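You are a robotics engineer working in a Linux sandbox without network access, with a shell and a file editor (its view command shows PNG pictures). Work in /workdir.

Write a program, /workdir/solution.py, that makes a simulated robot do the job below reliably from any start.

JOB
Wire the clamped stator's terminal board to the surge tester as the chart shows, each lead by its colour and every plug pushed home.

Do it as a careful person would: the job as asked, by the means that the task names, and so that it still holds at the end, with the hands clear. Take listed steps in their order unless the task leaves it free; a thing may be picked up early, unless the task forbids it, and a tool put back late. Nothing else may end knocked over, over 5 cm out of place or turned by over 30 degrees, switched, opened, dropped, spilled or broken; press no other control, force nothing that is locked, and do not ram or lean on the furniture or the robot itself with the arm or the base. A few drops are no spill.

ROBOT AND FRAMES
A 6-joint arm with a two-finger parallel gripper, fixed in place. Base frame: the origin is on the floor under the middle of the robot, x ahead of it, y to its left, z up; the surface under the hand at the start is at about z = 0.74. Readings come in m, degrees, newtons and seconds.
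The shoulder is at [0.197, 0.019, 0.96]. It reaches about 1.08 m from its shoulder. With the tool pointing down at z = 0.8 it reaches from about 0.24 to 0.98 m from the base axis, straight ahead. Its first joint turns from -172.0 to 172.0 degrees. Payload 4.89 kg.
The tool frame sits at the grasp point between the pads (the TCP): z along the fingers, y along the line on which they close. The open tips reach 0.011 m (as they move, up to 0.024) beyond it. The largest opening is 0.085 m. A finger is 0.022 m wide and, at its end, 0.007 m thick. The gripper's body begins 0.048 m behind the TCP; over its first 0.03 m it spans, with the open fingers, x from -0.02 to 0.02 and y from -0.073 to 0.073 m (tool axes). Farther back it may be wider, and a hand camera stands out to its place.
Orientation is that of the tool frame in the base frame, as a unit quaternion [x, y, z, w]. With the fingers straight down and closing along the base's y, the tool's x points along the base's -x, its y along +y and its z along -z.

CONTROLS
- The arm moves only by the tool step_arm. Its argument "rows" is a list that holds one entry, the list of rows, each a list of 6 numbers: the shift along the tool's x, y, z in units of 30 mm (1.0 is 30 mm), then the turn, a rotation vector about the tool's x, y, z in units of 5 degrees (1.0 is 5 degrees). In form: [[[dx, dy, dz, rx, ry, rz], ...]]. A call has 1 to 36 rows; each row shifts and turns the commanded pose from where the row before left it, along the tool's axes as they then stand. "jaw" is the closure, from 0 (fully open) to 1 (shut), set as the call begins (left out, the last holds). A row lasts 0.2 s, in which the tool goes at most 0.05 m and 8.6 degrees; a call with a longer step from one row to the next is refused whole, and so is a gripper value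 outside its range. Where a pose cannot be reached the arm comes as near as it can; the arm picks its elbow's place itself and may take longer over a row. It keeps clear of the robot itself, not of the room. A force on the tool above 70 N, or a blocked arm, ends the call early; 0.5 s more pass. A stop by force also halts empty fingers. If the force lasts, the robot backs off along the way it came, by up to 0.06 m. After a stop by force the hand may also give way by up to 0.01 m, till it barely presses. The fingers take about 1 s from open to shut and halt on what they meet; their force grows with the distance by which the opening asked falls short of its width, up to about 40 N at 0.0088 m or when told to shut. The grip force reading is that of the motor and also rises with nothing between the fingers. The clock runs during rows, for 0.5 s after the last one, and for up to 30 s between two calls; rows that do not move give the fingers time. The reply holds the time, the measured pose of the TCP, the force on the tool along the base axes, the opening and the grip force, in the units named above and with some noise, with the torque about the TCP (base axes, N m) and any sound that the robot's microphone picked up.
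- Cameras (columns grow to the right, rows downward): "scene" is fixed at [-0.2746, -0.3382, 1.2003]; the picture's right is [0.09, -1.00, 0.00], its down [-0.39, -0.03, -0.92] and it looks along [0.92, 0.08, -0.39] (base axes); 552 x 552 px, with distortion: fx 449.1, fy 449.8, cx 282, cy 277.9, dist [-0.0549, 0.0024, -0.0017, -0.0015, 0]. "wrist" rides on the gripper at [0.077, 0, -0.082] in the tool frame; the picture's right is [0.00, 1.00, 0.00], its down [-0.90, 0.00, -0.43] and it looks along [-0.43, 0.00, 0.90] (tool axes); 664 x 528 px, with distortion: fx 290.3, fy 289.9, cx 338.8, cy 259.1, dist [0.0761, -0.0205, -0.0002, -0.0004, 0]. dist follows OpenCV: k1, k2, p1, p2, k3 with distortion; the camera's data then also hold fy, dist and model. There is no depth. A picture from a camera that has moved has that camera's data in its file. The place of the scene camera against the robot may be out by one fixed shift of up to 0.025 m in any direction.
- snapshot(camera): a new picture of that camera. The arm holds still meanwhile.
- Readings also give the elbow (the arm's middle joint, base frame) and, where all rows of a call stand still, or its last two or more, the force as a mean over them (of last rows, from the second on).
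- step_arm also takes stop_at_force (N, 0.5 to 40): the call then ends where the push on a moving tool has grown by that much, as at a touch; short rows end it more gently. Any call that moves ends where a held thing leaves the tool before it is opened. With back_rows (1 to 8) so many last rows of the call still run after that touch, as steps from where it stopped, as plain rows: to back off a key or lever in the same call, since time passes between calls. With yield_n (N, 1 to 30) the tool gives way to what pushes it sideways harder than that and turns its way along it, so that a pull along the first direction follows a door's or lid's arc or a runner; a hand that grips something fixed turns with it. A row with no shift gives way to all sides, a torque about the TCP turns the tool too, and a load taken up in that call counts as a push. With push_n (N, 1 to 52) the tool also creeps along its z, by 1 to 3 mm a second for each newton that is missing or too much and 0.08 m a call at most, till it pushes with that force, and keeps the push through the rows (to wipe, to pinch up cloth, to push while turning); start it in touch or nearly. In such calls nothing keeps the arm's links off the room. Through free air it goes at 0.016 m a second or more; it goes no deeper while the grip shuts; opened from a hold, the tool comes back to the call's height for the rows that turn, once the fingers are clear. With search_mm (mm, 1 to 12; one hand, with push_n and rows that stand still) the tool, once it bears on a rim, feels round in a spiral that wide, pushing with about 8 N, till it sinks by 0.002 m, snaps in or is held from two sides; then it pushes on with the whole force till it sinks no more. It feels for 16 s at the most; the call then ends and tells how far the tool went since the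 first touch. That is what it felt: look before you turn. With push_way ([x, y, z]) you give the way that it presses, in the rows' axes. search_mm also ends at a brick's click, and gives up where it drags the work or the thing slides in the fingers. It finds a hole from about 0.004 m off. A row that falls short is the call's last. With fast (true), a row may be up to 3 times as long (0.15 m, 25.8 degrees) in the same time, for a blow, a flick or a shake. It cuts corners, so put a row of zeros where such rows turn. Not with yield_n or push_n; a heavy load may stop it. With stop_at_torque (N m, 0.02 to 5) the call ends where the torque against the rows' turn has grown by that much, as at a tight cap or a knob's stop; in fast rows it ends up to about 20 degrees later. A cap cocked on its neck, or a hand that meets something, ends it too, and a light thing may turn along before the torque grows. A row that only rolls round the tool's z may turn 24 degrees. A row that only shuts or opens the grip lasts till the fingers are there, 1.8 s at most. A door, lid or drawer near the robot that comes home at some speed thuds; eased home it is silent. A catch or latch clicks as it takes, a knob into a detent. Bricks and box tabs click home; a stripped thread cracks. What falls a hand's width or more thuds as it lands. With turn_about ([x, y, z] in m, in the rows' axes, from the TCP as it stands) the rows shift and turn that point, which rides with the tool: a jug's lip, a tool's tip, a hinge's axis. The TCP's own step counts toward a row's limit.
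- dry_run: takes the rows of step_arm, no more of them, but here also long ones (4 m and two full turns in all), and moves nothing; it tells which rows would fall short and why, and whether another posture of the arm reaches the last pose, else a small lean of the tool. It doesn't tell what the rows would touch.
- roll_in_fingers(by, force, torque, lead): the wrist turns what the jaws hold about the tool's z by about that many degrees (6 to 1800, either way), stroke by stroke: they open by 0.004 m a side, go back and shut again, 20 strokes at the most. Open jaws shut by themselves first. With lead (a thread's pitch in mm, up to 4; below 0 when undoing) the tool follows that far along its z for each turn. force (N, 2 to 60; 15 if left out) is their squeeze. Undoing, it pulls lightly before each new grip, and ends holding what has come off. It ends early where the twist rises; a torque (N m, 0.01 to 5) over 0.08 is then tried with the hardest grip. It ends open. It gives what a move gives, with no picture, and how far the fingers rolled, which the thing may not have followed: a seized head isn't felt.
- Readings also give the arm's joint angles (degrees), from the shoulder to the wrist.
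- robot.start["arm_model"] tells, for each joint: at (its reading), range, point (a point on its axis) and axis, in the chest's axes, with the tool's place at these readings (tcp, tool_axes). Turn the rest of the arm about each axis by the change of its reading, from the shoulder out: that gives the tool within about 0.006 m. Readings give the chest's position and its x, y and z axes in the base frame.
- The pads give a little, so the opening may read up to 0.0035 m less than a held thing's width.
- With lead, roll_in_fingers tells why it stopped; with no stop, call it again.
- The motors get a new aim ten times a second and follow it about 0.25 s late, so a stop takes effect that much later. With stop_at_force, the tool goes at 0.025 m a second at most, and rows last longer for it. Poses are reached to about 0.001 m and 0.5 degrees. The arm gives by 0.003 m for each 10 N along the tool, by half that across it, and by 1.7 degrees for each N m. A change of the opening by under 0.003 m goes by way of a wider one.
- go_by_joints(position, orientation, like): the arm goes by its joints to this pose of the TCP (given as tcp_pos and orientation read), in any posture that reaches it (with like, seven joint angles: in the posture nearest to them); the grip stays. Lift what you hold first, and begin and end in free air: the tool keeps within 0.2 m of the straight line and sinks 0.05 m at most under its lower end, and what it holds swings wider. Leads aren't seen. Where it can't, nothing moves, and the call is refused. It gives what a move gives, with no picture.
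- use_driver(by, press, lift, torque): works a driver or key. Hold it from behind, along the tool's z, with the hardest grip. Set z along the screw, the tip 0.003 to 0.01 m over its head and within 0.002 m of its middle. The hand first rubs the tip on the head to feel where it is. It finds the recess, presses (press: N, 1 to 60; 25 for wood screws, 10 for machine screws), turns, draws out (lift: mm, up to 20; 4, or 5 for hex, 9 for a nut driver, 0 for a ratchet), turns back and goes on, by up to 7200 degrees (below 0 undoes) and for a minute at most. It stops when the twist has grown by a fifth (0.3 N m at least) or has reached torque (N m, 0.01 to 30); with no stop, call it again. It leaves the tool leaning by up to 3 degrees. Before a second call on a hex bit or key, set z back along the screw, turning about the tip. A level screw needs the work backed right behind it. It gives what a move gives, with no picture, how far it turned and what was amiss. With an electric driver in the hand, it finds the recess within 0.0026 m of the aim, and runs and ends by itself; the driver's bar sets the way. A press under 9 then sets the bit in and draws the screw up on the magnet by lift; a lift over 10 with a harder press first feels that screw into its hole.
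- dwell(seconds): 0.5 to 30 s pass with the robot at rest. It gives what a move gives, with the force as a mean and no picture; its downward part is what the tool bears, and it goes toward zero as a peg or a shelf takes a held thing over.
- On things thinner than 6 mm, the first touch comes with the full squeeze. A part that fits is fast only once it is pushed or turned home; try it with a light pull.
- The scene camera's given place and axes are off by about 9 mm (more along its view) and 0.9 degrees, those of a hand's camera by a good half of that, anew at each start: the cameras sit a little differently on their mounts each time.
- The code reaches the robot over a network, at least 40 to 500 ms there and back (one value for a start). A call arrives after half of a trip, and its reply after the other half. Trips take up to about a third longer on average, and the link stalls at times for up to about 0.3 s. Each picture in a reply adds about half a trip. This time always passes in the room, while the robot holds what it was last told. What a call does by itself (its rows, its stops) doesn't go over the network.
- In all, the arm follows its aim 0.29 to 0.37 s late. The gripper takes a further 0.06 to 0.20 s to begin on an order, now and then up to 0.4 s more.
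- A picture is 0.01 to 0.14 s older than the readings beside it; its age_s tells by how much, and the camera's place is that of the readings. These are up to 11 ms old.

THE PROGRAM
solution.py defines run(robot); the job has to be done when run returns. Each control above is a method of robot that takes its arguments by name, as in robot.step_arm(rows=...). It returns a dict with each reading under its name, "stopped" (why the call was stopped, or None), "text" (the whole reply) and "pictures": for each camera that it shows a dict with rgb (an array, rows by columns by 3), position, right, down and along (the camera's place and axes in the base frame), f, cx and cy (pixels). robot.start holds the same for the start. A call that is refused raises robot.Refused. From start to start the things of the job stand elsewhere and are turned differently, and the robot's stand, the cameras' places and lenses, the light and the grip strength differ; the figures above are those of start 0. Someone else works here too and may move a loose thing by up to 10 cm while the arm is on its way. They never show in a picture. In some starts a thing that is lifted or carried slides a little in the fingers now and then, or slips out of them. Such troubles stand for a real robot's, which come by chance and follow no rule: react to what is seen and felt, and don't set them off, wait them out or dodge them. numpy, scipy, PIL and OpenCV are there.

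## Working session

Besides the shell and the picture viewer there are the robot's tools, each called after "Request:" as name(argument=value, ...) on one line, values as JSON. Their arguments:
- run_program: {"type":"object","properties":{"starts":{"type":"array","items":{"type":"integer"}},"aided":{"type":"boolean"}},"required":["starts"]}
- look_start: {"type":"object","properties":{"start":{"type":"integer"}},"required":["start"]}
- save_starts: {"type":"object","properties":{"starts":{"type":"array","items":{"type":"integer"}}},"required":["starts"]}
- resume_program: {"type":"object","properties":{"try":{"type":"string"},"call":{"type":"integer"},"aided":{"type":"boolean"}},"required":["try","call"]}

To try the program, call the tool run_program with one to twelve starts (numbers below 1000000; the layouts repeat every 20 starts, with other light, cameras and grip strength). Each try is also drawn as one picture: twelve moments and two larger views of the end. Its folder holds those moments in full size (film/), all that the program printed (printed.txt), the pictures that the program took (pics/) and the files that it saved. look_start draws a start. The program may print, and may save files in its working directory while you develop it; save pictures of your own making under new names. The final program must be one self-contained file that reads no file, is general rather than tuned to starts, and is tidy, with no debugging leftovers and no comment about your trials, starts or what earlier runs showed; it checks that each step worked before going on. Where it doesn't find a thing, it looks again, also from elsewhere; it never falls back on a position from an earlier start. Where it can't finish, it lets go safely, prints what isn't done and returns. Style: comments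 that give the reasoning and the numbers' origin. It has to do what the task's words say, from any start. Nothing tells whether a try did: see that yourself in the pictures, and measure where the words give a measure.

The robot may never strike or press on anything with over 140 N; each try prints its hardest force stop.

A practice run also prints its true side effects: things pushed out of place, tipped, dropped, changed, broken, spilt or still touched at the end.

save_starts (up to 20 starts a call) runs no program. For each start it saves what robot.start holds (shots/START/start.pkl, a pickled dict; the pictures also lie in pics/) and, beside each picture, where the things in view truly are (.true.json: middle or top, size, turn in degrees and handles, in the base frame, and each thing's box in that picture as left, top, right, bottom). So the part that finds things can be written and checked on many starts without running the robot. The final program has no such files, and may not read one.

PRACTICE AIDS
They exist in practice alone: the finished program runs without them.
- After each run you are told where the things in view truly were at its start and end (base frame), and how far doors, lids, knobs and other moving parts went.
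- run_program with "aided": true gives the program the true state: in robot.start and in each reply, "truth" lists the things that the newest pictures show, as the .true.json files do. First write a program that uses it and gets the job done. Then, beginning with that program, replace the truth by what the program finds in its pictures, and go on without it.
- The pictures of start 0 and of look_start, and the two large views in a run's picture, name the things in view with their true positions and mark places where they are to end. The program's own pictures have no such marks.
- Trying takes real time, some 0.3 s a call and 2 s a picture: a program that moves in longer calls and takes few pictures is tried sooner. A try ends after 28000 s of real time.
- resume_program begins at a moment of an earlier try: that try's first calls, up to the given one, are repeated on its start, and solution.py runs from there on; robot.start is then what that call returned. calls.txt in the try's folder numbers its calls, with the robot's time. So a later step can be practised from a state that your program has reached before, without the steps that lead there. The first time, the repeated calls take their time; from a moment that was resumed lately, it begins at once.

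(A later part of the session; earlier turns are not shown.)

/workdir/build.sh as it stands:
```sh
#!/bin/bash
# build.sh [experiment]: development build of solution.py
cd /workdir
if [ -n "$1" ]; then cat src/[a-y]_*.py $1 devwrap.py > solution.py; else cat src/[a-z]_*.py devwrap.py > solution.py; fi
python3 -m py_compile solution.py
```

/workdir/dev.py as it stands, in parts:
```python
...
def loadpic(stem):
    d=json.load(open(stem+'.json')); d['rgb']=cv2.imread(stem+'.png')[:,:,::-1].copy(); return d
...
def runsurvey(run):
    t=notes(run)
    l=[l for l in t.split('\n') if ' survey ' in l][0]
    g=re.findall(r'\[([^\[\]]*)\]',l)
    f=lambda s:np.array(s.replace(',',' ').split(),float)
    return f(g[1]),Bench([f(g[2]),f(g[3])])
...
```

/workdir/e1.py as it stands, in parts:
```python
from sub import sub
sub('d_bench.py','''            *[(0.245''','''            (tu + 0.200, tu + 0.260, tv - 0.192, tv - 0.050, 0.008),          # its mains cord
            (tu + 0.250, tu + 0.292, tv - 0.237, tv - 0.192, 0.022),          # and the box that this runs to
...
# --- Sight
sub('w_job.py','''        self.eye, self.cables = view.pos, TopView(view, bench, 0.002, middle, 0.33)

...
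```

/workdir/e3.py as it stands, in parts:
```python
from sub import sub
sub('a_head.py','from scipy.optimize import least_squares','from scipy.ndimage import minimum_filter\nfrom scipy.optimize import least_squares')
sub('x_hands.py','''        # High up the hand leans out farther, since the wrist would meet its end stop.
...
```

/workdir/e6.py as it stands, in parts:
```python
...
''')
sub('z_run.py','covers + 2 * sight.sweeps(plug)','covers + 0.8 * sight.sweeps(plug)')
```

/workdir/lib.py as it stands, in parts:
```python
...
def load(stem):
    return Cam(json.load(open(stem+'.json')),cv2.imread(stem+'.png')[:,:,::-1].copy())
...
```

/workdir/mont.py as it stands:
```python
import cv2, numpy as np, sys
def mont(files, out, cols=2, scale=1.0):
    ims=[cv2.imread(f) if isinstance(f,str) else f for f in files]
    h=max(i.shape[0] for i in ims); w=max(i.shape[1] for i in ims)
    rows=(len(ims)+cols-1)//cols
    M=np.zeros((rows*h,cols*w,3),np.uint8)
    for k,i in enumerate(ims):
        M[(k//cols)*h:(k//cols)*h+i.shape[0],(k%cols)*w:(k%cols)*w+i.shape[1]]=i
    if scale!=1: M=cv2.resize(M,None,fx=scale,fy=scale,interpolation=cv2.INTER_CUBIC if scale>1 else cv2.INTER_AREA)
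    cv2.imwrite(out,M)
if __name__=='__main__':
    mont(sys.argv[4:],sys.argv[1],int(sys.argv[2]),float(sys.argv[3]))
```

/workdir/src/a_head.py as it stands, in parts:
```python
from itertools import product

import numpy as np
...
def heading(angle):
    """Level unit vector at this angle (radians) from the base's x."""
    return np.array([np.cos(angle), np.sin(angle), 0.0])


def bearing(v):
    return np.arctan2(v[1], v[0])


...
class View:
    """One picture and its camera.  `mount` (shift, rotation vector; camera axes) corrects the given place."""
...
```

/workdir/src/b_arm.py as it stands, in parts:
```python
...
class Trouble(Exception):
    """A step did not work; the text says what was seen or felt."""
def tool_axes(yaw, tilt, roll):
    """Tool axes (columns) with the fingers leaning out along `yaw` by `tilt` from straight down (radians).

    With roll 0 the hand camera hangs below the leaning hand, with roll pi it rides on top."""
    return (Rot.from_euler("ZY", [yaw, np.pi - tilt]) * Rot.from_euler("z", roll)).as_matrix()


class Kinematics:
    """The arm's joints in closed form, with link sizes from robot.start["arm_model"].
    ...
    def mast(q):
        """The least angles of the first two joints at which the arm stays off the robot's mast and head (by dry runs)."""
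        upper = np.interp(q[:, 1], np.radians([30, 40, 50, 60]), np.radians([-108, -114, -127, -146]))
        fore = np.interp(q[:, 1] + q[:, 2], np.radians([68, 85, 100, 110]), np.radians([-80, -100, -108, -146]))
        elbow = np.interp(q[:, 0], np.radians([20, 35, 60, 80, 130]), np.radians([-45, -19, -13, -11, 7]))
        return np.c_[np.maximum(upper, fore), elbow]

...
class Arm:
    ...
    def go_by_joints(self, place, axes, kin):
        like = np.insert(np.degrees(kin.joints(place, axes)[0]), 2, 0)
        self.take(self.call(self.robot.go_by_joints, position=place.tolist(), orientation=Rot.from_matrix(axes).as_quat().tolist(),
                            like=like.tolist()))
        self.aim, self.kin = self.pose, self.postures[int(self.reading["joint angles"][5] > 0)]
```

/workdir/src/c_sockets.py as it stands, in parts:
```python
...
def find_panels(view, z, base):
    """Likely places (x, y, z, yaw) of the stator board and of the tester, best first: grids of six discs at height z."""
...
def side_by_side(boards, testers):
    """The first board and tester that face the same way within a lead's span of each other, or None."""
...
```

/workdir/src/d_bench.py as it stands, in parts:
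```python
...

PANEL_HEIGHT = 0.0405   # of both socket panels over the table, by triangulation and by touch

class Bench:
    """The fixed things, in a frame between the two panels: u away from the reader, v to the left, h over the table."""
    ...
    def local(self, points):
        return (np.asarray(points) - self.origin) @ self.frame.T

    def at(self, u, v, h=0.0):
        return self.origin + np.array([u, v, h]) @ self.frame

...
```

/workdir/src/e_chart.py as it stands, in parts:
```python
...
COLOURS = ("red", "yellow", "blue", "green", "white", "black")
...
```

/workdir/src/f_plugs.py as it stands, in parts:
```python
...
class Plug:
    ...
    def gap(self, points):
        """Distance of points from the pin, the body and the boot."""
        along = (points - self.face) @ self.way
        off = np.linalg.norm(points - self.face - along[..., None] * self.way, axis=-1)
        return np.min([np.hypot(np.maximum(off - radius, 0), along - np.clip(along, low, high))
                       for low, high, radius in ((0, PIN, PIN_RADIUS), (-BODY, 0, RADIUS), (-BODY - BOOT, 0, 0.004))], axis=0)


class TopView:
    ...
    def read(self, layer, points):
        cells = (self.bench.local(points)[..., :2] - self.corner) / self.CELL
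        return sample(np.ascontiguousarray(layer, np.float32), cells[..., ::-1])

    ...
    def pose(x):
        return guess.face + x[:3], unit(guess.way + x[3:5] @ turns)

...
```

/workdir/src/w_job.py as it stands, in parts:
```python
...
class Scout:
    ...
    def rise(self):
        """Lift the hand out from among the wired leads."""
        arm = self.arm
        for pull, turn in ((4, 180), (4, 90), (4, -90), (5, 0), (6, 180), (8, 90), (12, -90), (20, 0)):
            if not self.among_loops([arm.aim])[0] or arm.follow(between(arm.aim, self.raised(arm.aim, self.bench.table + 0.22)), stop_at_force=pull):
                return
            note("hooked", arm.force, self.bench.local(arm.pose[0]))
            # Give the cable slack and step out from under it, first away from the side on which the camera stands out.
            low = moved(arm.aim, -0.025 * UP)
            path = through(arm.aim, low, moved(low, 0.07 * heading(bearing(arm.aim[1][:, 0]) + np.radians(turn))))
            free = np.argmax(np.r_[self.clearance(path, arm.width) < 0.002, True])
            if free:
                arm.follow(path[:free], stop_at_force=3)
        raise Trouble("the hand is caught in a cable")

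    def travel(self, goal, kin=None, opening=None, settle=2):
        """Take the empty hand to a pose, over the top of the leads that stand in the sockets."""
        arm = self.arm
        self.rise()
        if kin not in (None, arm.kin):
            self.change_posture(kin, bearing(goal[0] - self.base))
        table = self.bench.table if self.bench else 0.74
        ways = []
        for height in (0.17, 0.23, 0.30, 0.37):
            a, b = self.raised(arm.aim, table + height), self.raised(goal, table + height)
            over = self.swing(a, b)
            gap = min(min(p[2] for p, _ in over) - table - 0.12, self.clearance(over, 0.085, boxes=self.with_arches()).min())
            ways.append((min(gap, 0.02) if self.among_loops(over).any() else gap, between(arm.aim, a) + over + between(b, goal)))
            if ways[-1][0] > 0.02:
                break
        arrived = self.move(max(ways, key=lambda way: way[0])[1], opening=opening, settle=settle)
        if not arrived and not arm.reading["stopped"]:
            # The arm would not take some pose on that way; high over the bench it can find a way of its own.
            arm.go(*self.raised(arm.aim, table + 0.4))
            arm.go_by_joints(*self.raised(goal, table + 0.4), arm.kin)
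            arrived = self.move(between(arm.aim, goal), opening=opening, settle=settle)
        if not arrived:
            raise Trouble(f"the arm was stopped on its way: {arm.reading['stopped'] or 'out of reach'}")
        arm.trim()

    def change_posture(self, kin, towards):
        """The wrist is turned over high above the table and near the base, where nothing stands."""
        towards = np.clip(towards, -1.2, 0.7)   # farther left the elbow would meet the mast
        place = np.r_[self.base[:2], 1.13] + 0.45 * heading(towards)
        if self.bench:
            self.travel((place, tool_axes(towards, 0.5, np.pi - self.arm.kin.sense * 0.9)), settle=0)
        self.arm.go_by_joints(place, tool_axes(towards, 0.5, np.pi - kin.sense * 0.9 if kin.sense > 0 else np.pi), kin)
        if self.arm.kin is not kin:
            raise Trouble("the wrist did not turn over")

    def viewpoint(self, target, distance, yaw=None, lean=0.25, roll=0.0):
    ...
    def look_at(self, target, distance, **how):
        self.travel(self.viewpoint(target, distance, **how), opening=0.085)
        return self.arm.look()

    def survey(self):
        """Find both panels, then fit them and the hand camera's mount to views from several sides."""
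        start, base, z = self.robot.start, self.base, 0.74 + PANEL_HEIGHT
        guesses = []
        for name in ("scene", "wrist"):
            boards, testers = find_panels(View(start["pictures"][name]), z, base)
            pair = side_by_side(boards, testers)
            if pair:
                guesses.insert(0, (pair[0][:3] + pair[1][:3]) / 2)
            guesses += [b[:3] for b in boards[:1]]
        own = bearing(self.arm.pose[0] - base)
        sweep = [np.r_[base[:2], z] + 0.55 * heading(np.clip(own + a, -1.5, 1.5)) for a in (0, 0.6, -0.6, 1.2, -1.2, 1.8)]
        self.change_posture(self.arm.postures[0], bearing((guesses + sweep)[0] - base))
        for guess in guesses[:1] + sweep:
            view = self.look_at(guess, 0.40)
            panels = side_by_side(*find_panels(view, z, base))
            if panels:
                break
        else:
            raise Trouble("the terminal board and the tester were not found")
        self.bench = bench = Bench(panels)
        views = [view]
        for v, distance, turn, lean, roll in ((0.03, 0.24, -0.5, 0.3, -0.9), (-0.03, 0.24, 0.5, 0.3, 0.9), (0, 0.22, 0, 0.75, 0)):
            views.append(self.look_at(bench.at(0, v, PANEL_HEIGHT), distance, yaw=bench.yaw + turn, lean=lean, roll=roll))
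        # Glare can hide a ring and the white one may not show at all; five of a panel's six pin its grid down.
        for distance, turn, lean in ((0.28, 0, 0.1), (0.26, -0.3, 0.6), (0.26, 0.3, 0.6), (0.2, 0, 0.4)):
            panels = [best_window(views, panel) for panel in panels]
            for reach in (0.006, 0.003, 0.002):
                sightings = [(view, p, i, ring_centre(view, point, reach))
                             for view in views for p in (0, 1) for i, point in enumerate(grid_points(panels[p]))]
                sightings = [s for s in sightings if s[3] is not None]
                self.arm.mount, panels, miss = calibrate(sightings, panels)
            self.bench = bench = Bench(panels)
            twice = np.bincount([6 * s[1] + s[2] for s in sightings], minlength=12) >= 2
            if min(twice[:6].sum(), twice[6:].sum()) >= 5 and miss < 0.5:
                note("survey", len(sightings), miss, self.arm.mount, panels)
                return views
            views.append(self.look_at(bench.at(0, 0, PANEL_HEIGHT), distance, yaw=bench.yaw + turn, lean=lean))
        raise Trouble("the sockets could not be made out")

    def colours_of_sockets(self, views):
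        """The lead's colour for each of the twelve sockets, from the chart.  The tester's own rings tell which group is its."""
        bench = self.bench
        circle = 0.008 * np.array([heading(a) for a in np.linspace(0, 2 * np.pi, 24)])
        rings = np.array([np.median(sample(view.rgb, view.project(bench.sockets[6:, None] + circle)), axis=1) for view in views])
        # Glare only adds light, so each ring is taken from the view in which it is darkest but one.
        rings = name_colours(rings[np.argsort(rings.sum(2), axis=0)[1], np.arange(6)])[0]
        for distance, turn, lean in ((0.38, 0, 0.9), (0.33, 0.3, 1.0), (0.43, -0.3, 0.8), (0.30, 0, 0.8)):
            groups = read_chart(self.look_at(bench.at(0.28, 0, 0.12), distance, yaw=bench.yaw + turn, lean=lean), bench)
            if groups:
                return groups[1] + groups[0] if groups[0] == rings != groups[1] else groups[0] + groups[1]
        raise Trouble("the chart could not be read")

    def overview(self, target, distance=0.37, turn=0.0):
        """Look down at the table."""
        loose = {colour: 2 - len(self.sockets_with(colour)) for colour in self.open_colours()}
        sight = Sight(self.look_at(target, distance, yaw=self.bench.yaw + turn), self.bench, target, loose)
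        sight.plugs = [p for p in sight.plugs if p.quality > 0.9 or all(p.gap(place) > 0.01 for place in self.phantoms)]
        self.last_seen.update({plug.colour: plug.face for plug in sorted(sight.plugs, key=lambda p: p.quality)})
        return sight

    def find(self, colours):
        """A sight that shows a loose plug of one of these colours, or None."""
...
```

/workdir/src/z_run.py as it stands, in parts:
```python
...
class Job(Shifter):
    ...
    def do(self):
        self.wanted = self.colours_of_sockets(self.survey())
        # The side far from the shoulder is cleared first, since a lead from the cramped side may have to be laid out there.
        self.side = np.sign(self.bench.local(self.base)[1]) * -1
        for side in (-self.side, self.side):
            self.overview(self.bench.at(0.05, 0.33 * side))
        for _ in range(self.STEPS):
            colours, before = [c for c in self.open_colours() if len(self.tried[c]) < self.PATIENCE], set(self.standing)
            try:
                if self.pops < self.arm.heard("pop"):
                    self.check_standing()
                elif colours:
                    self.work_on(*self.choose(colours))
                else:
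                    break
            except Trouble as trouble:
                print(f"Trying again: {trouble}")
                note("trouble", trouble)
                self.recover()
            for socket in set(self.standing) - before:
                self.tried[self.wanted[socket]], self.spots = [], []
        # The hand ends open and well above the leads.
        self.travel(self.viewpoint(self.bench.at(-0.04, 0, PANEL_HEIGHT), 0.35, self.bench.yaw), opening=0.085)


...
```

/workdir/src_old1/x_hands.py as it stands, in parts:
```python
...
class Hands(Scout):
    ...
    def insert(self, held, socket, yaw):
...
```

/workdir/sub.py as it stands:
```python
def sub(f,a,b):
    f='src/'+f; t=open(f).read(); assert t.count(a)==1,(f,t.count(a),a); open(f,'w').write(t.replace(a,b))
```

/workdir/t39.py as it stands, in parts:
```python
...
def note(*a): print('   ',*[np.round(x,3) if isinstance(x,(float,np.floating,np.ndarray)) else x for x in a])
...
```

View /workdir/v/a.png

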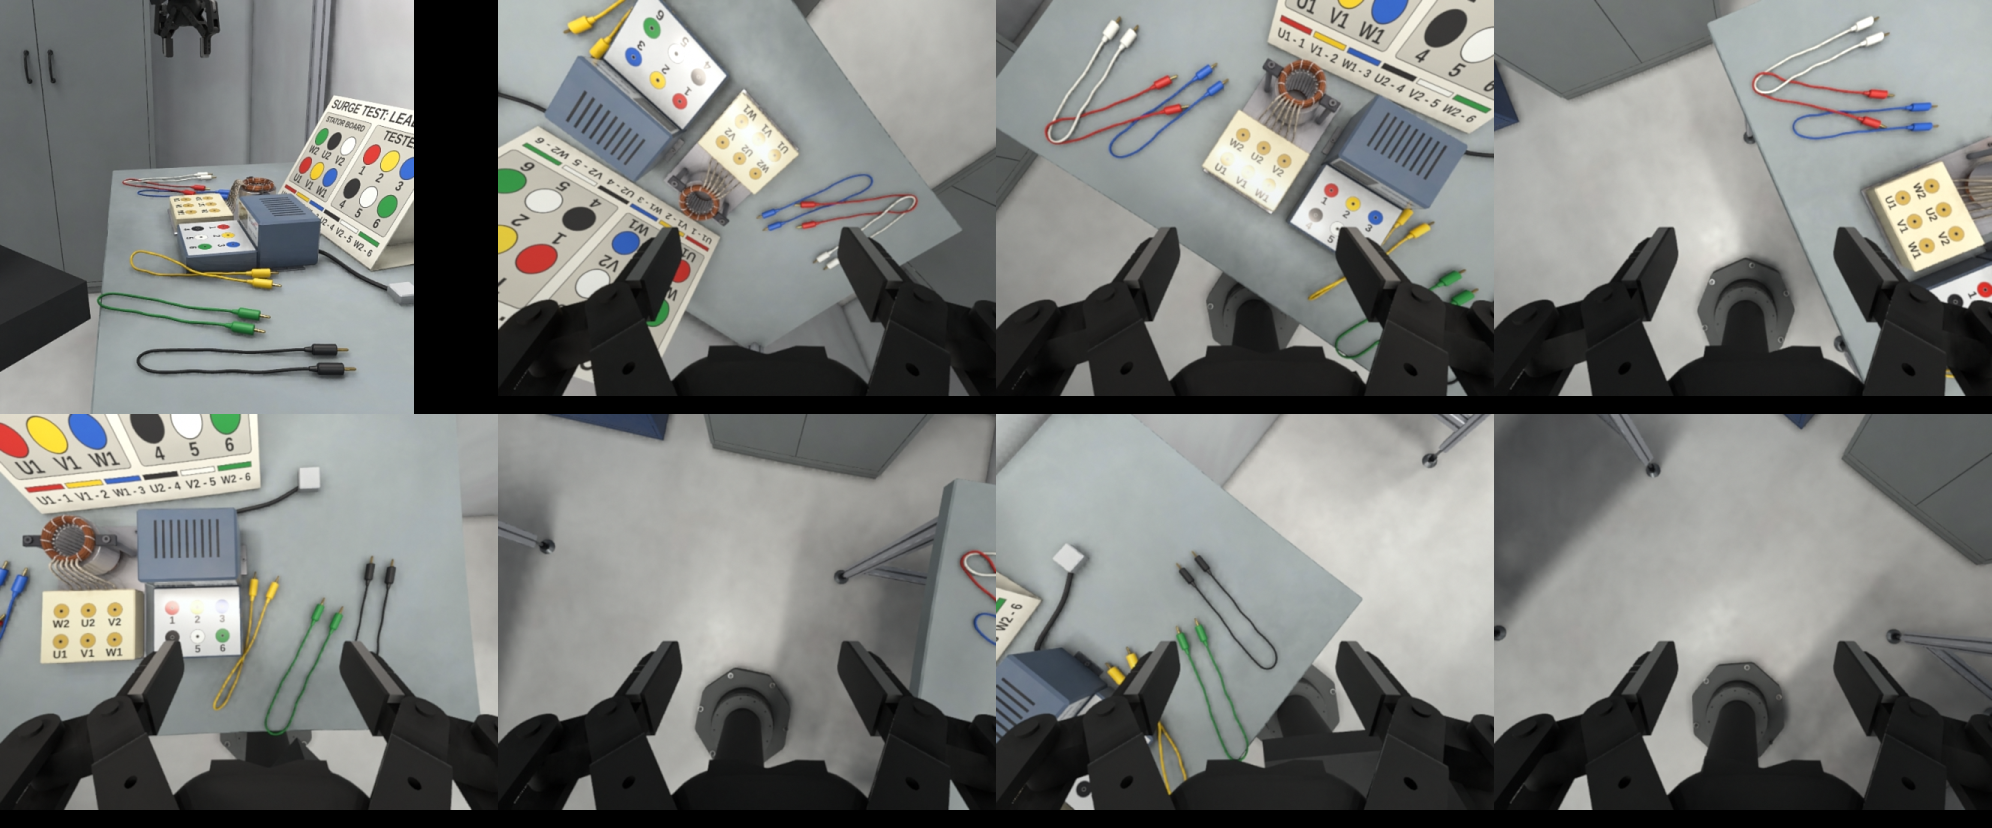

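```bash
cd /workdir && python3 - <<'E'
from dev import *
import pickle
for s in range(20):
    st=pickle.load(open(f'shots/{s}/start.pkl','rb'))
    k=Kinematics(st,1)
    print(s,st['tcp_pos'],st['joint angles'],k.base, round(bearing(np.array(st['tcp_pos'])-k.base),2))
for r in ('021_start47','021_start78'):
  for n in ('scene','wrist'):
    v=View(loadpic(f'runs/{r}/pics/000_{n}'))
    b,t=find_panels(v,0.7805,k.base); print(r,n,b[:2],t[:2])
print(open('runs/021_start47/pics/000_wrist.json').read())
ims=[cv2.imread(f) for f in sorted(glob.glob('runs/021_start47/pics/*.png'))]
mont(ims,'v/a.png',2,1)
E
```

```text
0 [0.258, -0.4577, 1.0397] [-82.2, 0.3, 0.0, 105.0, 105.3, 90.0, -82.2] [ 0.06   -0.0001  0.96  ] -1.16
1 [0.4096, -0.3327, 1.0344] [-59.7, -1.8, 0.0, 107.8, 106.0, 90.0, -59.7] [0.06   0.0001 0.9601] -0.76
2 [0.2309, 0.5231, 1.1147] [57.8, 5.7, 0.0, 88.1, 93.8, 90.0, 57.8] [ 0.0599 -0.0001  0.96  ] 1.25
3 [0.4379, -0.3105, 1.0268] [-55.3, -0.5, 0.0, 107.8, 107.2, 90.0, -55.3] [0.0599 0.     0.9601] -0.69
4 [0.5446, -0.012, 1.0912] [-17.5, -3.1, 0.0, 100.6, 97.5, 90.0, -17.4] [0.0602 0.     0.96  ] -0.02
5 [0.5578, -0.0563, 1.071] [-22.0, -0.4, 0.0, 101.0, 100.6, 90.0, -22.0] [ 0.06   -0.0001  0.96  ] -0.11
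6 [0.3198, -0.4429, 1.0166] [-74.7, 3.3, 0.0, 105.4, 108.7, 90.0, -74.7] [0.0599 0.     0.9599] -1.04
7 [0.489, 0.3348, 1.0888] [23.7, 5.3, 0.0, 92.4, 97.7, 90.0, 23.7] [0.0599 0.     0.9599] 0.66
8 [0.4497, -0.2083, 1.0146] [-45.7, -6.8, 0.0, 115.5, 108.7, 90.1, -45.7] [0.0599 0.0001 0.9599] -0.49
9 [0.5033, -0.1831, 1.1207] [-38.7, -4.2, 0.0, 97.3, 93.1, 90.0, -38.7] [0.06 0.   0.96] -0.39
10 [0.3754, -0.3622, 1.0152] [-65.1, -1.3, 0.0, 110.3, 109.0, 90.0, -65.1] [0.0601 0.     0.9599] -0.85
11 [0.387, -0.48, 1.1152] [-69.1, 10.0, 0.0, 83.1, 93.1, 90.0, -69.1] [ 0.0601 -0.0002  0.96  ] -0.97
12 [0.5396, 0.1515, 1.051] [2.0, 0.5, 0.0, 103.1, 103.5, 89.8, 2.0] [0.06   0.0001 0.96  ] 0.31
13 [0.6164, -0.0413, 1.0808] [-18.2, 7.3, 0.0, 91.3, 98.6, 90.0, -18.2] [ 0.06   -0.0001  0.9601] -0.07
14 [0.4683, 0.2887, 1.0678] [19.7, -0.4, 0.0, 101.4, 101.0, 90.0, 19.7] [0.0601 0.0001 0.9601] 0.62
15 [0.5595, -0.032, 1.0608] [-19.2, -0.1, 0.0, 102.2, 102.1, 90.0, -19.2] [0.0601 0.0001 0.9601] -0.06
16 [0.3977, -0.4288, 1.091] [-66.0, 5.4, 0.0, 91.9, 97.3, 90.0, -66.0] [ 0.06   -0.0001  0.9601] -0.9
17 [0.0712, -0.629, 1.0149] [-101.3, 18.8, 0.0, 86.8, 105.6, 90.0, -101.3] [ 0.06   -0.0001  0.96  ] -1.55
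18 [0.5933, -0.2357, 1.0556] [-37.1, 11.3, 0.0, 90.3, 101.7, 90.0, -37.1] [ 0.0599 -0.0001  0.9599] -0.42
19 [0.5973, 0.0363, 1.0804] [-10.5, 4.6, 0.0, 94.4, 99.0, 90.0, -10.5] [0.0601 0.0001 0.9601] 0.07
021_start47 scene [array([ 0.6824, -0.1044,  0.7805, -0.7854]), array([ 0.6829, -0.1053,  0.7805, -0.8008])] [array([ 0.5459, -0.2383,  0.7805, -0.8013]), array([ 0.5448, -0.238 ,  0.7805, -0.8166])]
021_start47 wrist [array([ 0.6767, -0.0871,  0.7805, -0.769 ]), array([ 0.6756, -0.0876,  0.7805, -0.7854])] []
021_start78 scene [] []
021_start78 wrist [] [array([ 0.4433, -0.2429,  0.7805, -0.769 ]), array([ 0.4451, -0.2447,  0.7805, -0.8018])]
{"position": [0.4607, -0.2399, 1.1345], "right": [-0.0009, 1.0, -0.0019], "down": [0.9026, 0.0017, 0.4304], "along": [0.4304, -0.0013, -0.9026], "f": 290.3, "cx": 338.8, "cy": 259.1, "fy": 289.9, "dist": [0.0761, -0.0205, -0.0002, -0.0004, 0], "model": "radial", "age_s": 0.032}
```

View /workdir/v/a.png

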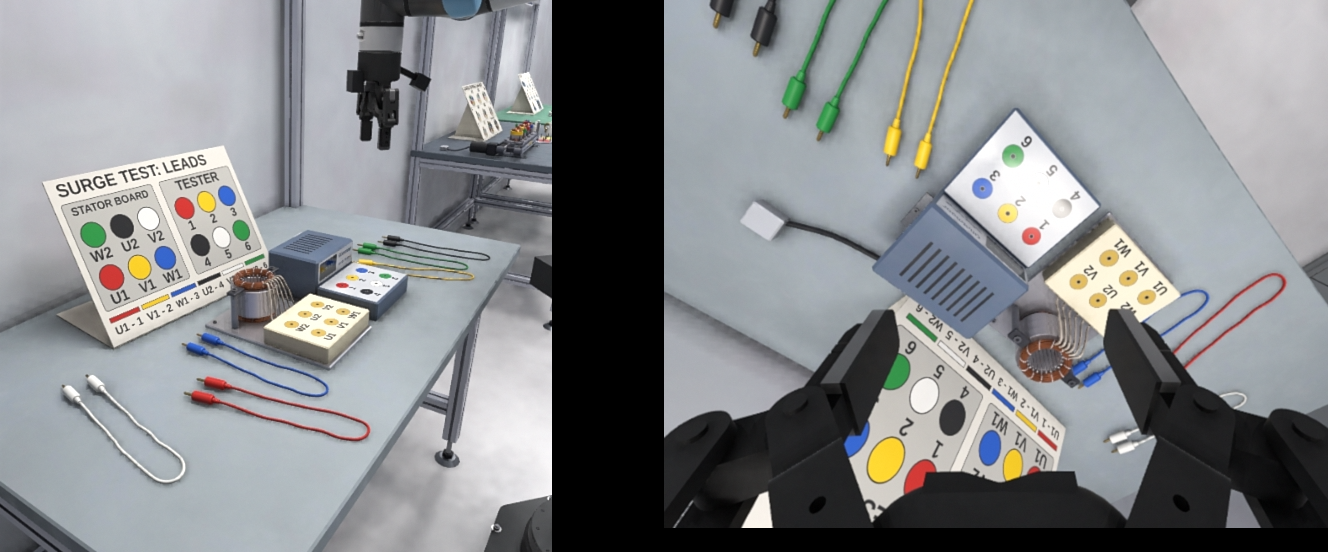

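```bash
cd /workdir && python3 - <<'E'
from dev import *
res={}
for r in sorted(glob.glob('runs/0*_start*')):
    try: M,b=runsurvey(r)
    except Exception as e: continue
    s=int(r.split('start')[1]); res[s]=(b.yaw,b.local([0.06,0,0.96])[:2],M)
for s in sorted(res,key=lambda s:(s%20,s)): print(s%20,s,round(res[s][0],2),res[s][1].round(2),(res[s][2][:3]*1000).round(1),np.degrees(res[s][2][3:]).round(1))
E
```

```text
0 0 -0.78 [-0.55 -0.19] [-2.4  0.2  1.2] [-0.1 -0.5 -0.3]
0 20 -0.79 [-0.55 -0.19] [2.3 8.4 1.2] [-0.5 -0.4  0.7]
0 40 -0.79 [-0.55 -0.19] [ 5.6 -2.8 -0.4] [ 0.1 -0.4  0.1]
1 1 -0.79 [-0.55 -0.34] [0.1 0.5 7.5] [-0.5  0.3 -0.1]
1 21 -0.79 [-0.55 -0.34] [ 0.2  6.5 -8.3] [-0.8  0.1  0.3]
1 41 -0.79 [-0.55 -0.34] [ 1.8 -1.3 -0.4] [-0.3 -0.2  0.8]
2 2 -0.0 [-0.53 -0.23] [ 5.3  0.8 -6. ] [ 0.  -0.2  0.3]
2 42 0.0 [-0.53 -0.23] [-4.8 -0.4  1.6] [-0.2 -0.3 -0.2]
3 3 -0.79 [-0.55 -0.24] [-0.9  1.7  3.3] [-0.3 -0.4 -0.2]
3 43 -0.79 [-0.55 -0.24] [-2.7  7.2 -0.2] [ 0.4  0.  -0. ]
4 4 -0.79 [-0.55 -0.29] [ 1.  -5.5  9.3] [-0.8 -0.6  0. ]
4 24 -0.78 [-0.55 -0.29] [-2.1  1.7 -5. ] [0.1 0.1 0. ]
5 5 -0.79 [-0.6  -0.24] [-0.5 -1.3  3.1] [0.  0.1 0.2]
5 45 -0.79 [-0.6  -0.24] [-4.5 -0.2  1. ] [-0.4 -0.3 -0.3]
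6 6 -0.79 [-0.55 -0.19] [-4.3 -6.4 -0.1] [-0.2  0.5  0.5]
6 26 -0.79 [-0.55 -0.19] [ 5.8  8.5 -3.2] [0.2 0.2 0.7]
6 46 -0.79 [-0.55 -0.19] [-4.3 -0.9 -6.9] [ 0.4  0.2 -0.6]
7 7 -0.78 [-0.5  -0.29] [-3.  -5.7  1.8] [ 0.1 -0.6 -0.1]
8 8 -0.78 [-0.5  -0.29] [ 1.2  2.4 -0.6] [ 0.1 -0.2 -0.3]
8 28 -0.78 [-0.5  -0.29] [-5.5  3.8 -3.5] [ 0.6  0.1 -0. ]
8 48 -0.78 [-0.5  -0.29] [3.5 0.6 5.9] [ 0.2 -0.3 -0.2]
9 9 -0.79 [-0.45 -0.14] [1.  1.  0.6] [0.3 0.6 0.1]
9 29 -0.79 [-0.45 -0.14] [-3.  -3.4 -5.6] [ 0.   0.4 -0.1]
9 49 -0.78 [-0.45 -0.14] [-0.1 -4.8 -6.4] [0.3 0.4 0.6]
9 69 -0.78 [-0.45 -0.14] [ 5.7 -0.5 -1.7] [-0.2  0.3 -0.4]
10 10 -0.79 [-0.45 -0.24] [ 5.6  0.8 -0.3] [ 0.4 -0.2 -0.1]
10 30 -0.79 [-0.45 -0.24] [-4.9  1.1  5.8] [ 0.2 -0.2  0.3]
11 11 -0.79 [-0.5  -0.24] [-4.  -1.3  2.9] [0.1 0.5 0.2]
11 31 -0.79 [-0.5  -0.24] [-3.1  4.9  3.2] [-0.5 -0.3  0.4]
11 51 -0.79 [-0.5  -0.24] [ 5.4 -3.   0.8] [-0.8  0.1 -0.2]
12 12 -0.79 [-0.5  -0.24] [-1.8  5.7 -4.4] [ 0.3 -0.4 -0.1]
12 32 -0.79 [-0.5  -0.24] [-2.4  2.5  4.5] [-0.4  0.2 -0.5]
13 13 -0.0 [-0.38 -0.18] [-2.9  0.8  5.1] [0.2 0.1 0.1]
13 33 0.0 [-0.38 -0.18] [-0.6  5.4  6.2] [ 0.2 -0.1  0.5]
13 53 -0.0 [-0.38 -0.18] [-0.1  1.7 -4.6] [-0.4  0.1  0.1]
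13 73 -0.0 [-0.38 -0.18] [-0.6  1.6 -5.1] [0.1 0.4 0.2]
14 14 -0.0 [-0.38 -0.38] [-5.9 -0.5  2.7] [-0.2  0.1  0.6]
14 34 -0.01 [-0.38 -0.38] [-1.4  1.6 -3.2] [-0.5  0.  -0.2]
14 54 0.0 [-0.38 -0.38] [ 1.8 -1.5 -0.7] [ 0.2  0.  -0.2]
15 15 -0.79 [-0.55 -0.34] [0.1 1.  4.6] [0.2 0.3 0. ]
15 35 -0.78 [-0.55 -0.34] [ 0.6  2.  -5. ] [-0.1 -0.5 -0.1]
15 55 -0.78 [-0.55 -0.34] [ 1.9  0.1 -2.2] [0.4 0.1 0.1]
16 16 -0.79 [-0.55  0.01] [ 3.8 -6.4 -1.5] [-0.2  0.3  0.1]
16 36 -0.79 [-0.55  0.01] [ 0.2  1.4 -0.7] [-0.2  0.3  0.5]
16 56 -0.79 [-0.55  0.01] [ 3.3 -0.2  1.5] [0.  0.1 0.2]
16 76 -0.79 [-0.55  0.01] [-5.4  3.   5.9] [ 0.1 -0.3 -0.2]
17 17 -1.58 [-0.44 -0.27] [  3.2  -1.2 -11.9] [-0.4 -0.2  0.5]
17 37 -1.57 [-0.44 -0.27] [-1.2  1.2  0.8] [ 0.2 -0.2 -0.2]
17 57 -1.58 [-0.44 -0.27] [0.4 0.2 8.9] [-0.7  0.5  0.6]
18 18 -0.78 [-0.45 -0.18] [-0.4  3.9  8.2] [ 0.   0.4 -0.3]
18 38 -0.79 [-0.45 -0.19] [ 0.8 -3.8  7.2] [-0.3  0.3 -0.5]
18 58 -0.79 [-0.45 -0.19] [ 0.5 -2.6 -9.4] [ 0.8 -0.2  0.3]
19 19 -0.79 [-0.55 -0.29] [-0.9  1.2 -0.1] [-0.5 -0.   0.2]
19 39 -0.78 [-0.55 -0.29] [0.2 1.7 4.4] [-0.2 -0.   0.6]
```

```bash
cd /workdir && cp -r src src_old7 && python3 - <<'E'
from sub import sub
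sub('w_job.py','''        towards = np.clip(towards, -1.2, 0.7)   # farther left the elbow would meet the mast
        place = np.r_[self.base[:2], 1.13] + 0.45 * heading(towards)
        if self.bench:
            self.travel((place, tool_axes(towards, 0.5, np.pi - self.arm.kin.sense * 0.9)), settle=0)
        self.arm.go_by_joints(place, tool_axes(towards, 0.5, np.pi - kin.sense * 0.9 if kin.sense > 0 else np.pi), kin)
        if self.arm.kin is not kin:
            raise Trouble("the wrist did not turn over")
''','''        arm = self.arm
        # Farther left than 0.7 the elbow would meet the mast.  Where the arm finds no way, another place is tried.
        for yaw in (np.clip(towards, -1.2, 0.7), -0.5, 0.0, -0.9, 0.4):
            place = np.r_[self.base[:2], 1.13] + 0.45 * heading(yaw)
            self.travel((place, tool_axes(yaw, 0.5, np.pi - arm.kin.sense * 0.9)), settle=0)
            with suppress(Trouble):
                arm.go_by_joints(place, tool_axes(yaw, 0.5, np.pi - 0.9 * (kin.sense > 0)), kin)
            if arm.kin is kin:
                return
            note("no turn", yaw)
        raise Trouble("the wrist did not turn over")
''')
sub('a_head.py','from itertools import product\n','from contextlib import suppress\nfrom itertools import product\n')
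sub('w_job.py','''    def survey(self):
        """Find both panels, then fit them and the hand camera's mount to views from several sides."""
        start, base, z = self.robot.start, self.base, 0.74 + PANEL_HEIGHT
        guesses = []
        for name in ("scene", "wrist"):
            boards, testers = find_panels(View(start["pictures"][name]), z, base)
            pair = side_by_side(boards, testers)
            if pair:
                guesses.insert(0, (pair[0][:3] + pair[1][:3]) / 2)
            guesses += [b[:3] for b in boards[:1]]
        own = bearing(self.arm.pose[0] - base)
        sweep = [np.r_[base[:2], z] + 0.55 * heading(np.clip(own + a, -1.5, 1.5)) for a in (0, 0.6, -0.6, 1.2, -1.2, 1.8)]
        self.change_posture(self.arm.postures[0], bearing((guesses + sweep)[0] - base))
        for guess in guesses[:1] + sweep:
            view = self.look_at(guess, 0.40)
            panels = side_by_side(*find_panels(view, z, base))
            if panels:
                break
        else:
            raise Trouble("the terminal board and the tester were not found")
        self.bench = bench = Bench(panels)
        views = [view]
        for v, distance, turn, lean, roll in ((0.03, 0.24, -0.5, 0.3, -0.9), (-0.03, 0.24, 0.5, 0.3, 0.9), (0, 0.22, 0, 0.75, 0)):
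            views.append(self.look_at(bench.at(0, v, PANEL_HEIGHT), distance, yaw=bench.yaw + turn, lean=lean, roll=roll))
''','''    def find_units(self, aside):
        """Rough places of the board and the tester, and a view of them.  Glare may hide either, so the looks are pooled."""
        arm, base, z = self.arm, self.base, TABLE + PANEL_HEIGHT
        hints = [found[0][:3] for picture in self.robot.start["pictures"].values() for found in find_panels(View(picture), z, base) if found]
        own = bearing(np.array(self.robot.start["tcp_pos"]) - base)
        sweep = [np.r_[base[:2], z] + 0.55 * heading(np.clip(own + a, -1.5, 1.5)) for a in (0, -0.6, 0.6, -1.2, 1.2, -1.8, 1.8)]
        targets = ([np.median(hints, axis=0)] if hints else []) + sweep
        if arm.kin is not arm.postures[0]:
            self.change_posture(arm.postures[0], bearing(targets[0] - base))
        boards, testers = [], []
        for target in targets:
            # Where one unit shows, the hand looks at it from other sides.
            for turn, lean in ((0, 0.25), (0.5, 0.5), (-0.5, 0.5), (0, 0.65)):
                view = self.look_at(target, 0.40, yaw=bearing(target - base) + aside + turn, lean=lean)
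                new = find_panels(view, z, base)
                boards, testers = new[0] + boards, new[1] + testers
                note("units", len(new[0]), len(new[1]), len(hints))
                if side_by_side(boards, testers):
                    return side_by_side(boards, testers), view
                if any(new):
                    target = (new[0] + new[1])[0][:3]
                elif lean == 0.25 and not (hints and target is targets[0]):
                    break
        raise Trouble("the terminal board and the tester were not found")

    def survey(self, aside):
        """Fit both panels and the hand camera's mount to views from several sides, all turned by `aside`."""
        self.bench, self.arm.mount = None, np.zeros(6)
        panels, *views = self.find_units(aside)
        self.bench = bench = Bench(panels)
        for v, distance, turn, lean, roll in ((0.03, 0.24, -0.5, 0.3, -0.9), (-0.03, 0.24, 0.5, 0.3, 0.9), (0, 0.22, 0, 0.75, 0)):
            views.append(self.look_at(bench.at(0, v, PANEL_HEIGHT), distance, yaw=bench.yaw + aside + turn, lean=lean, roll=roll))
''')
sub('w_job.py','''            views.append(self.look_at(bench.at(0, 0, PANEL_HEIGHT), distance, yaw=bench.yaw + turn, lean=lean))
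''','''            note("more", len(sightings), miss)
            views.append(self.look_at(bench.at(0, 0, PANEL_HEIGHT), distance, yaw=bench.yaw + aside + turn, lean=lean))
''')
sub('w_job.py','def colours_of_sockets(self, views):','def colours_of_sockets(self, views, aside):')
sub('w_job.py','''distance, yaw=bench.yaw + turn, lean=lean), bench)
''','''distance, yaw=bench.yaw + aside + turn, lean=lean), bench)
            note("chart", groups, rings)
''')
sub('w_job.py','''        raise Trouble("the chart could not be read")
''','''        raise Trouble("the chart could not be read")

    def study(self):
        """Find the sockets and return their colours; if that fails, begin anew with other viewpoints."""
        for aside in (0, 0.25, -0.25):
            try:
                return self.colours_of_sockets(self.survey(aside), aside)
            except Trouble as trouble:
                print(f"Looking again: {trouble}")
        raise Trouble("the wiring was not begun")
''')
sub('w_job.py','table = self.bench.table if self.bench else 0.74','table = self.bench.table if self.bench else TABLE')
sub('d_bench.py','PANEL_HEIGHT = 0.0405 ','TABLE = 0.74            # the given height of the table, used until the panels have been measured\nPANEL_HEIGHT = 0.0405 ')
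sub('z_run.py','self.wanted = self.colours_of_sockets(self.survey())','self.wanted = self.study()')
E
cat > exp13.py <<'E'

class Job(Shifter): pass
def run(robot):
    job=Job(robot)
    try:
        w=job.study()
        ok = w==['green','black','white','red','yellow','blue','red','yellow','blue','black','white','green']
        n=[]
        for side in (1,-1):
            s=job.overview(job.bench.at(0.05,0.33*side))
            n+=[p for p in s.plugs if all(p.gap(q.middle)>0.005 for q in n)]
        note('result',ok,len(n),[c for c in COLOURS if sum(p.colour==c for p in n)!=2],min(p.quality for p in n),job.bench.table)
    except Trouble as t: note('trouble',t)
E
./build.sh exp13.py && echo ok
```

```text
ok
```

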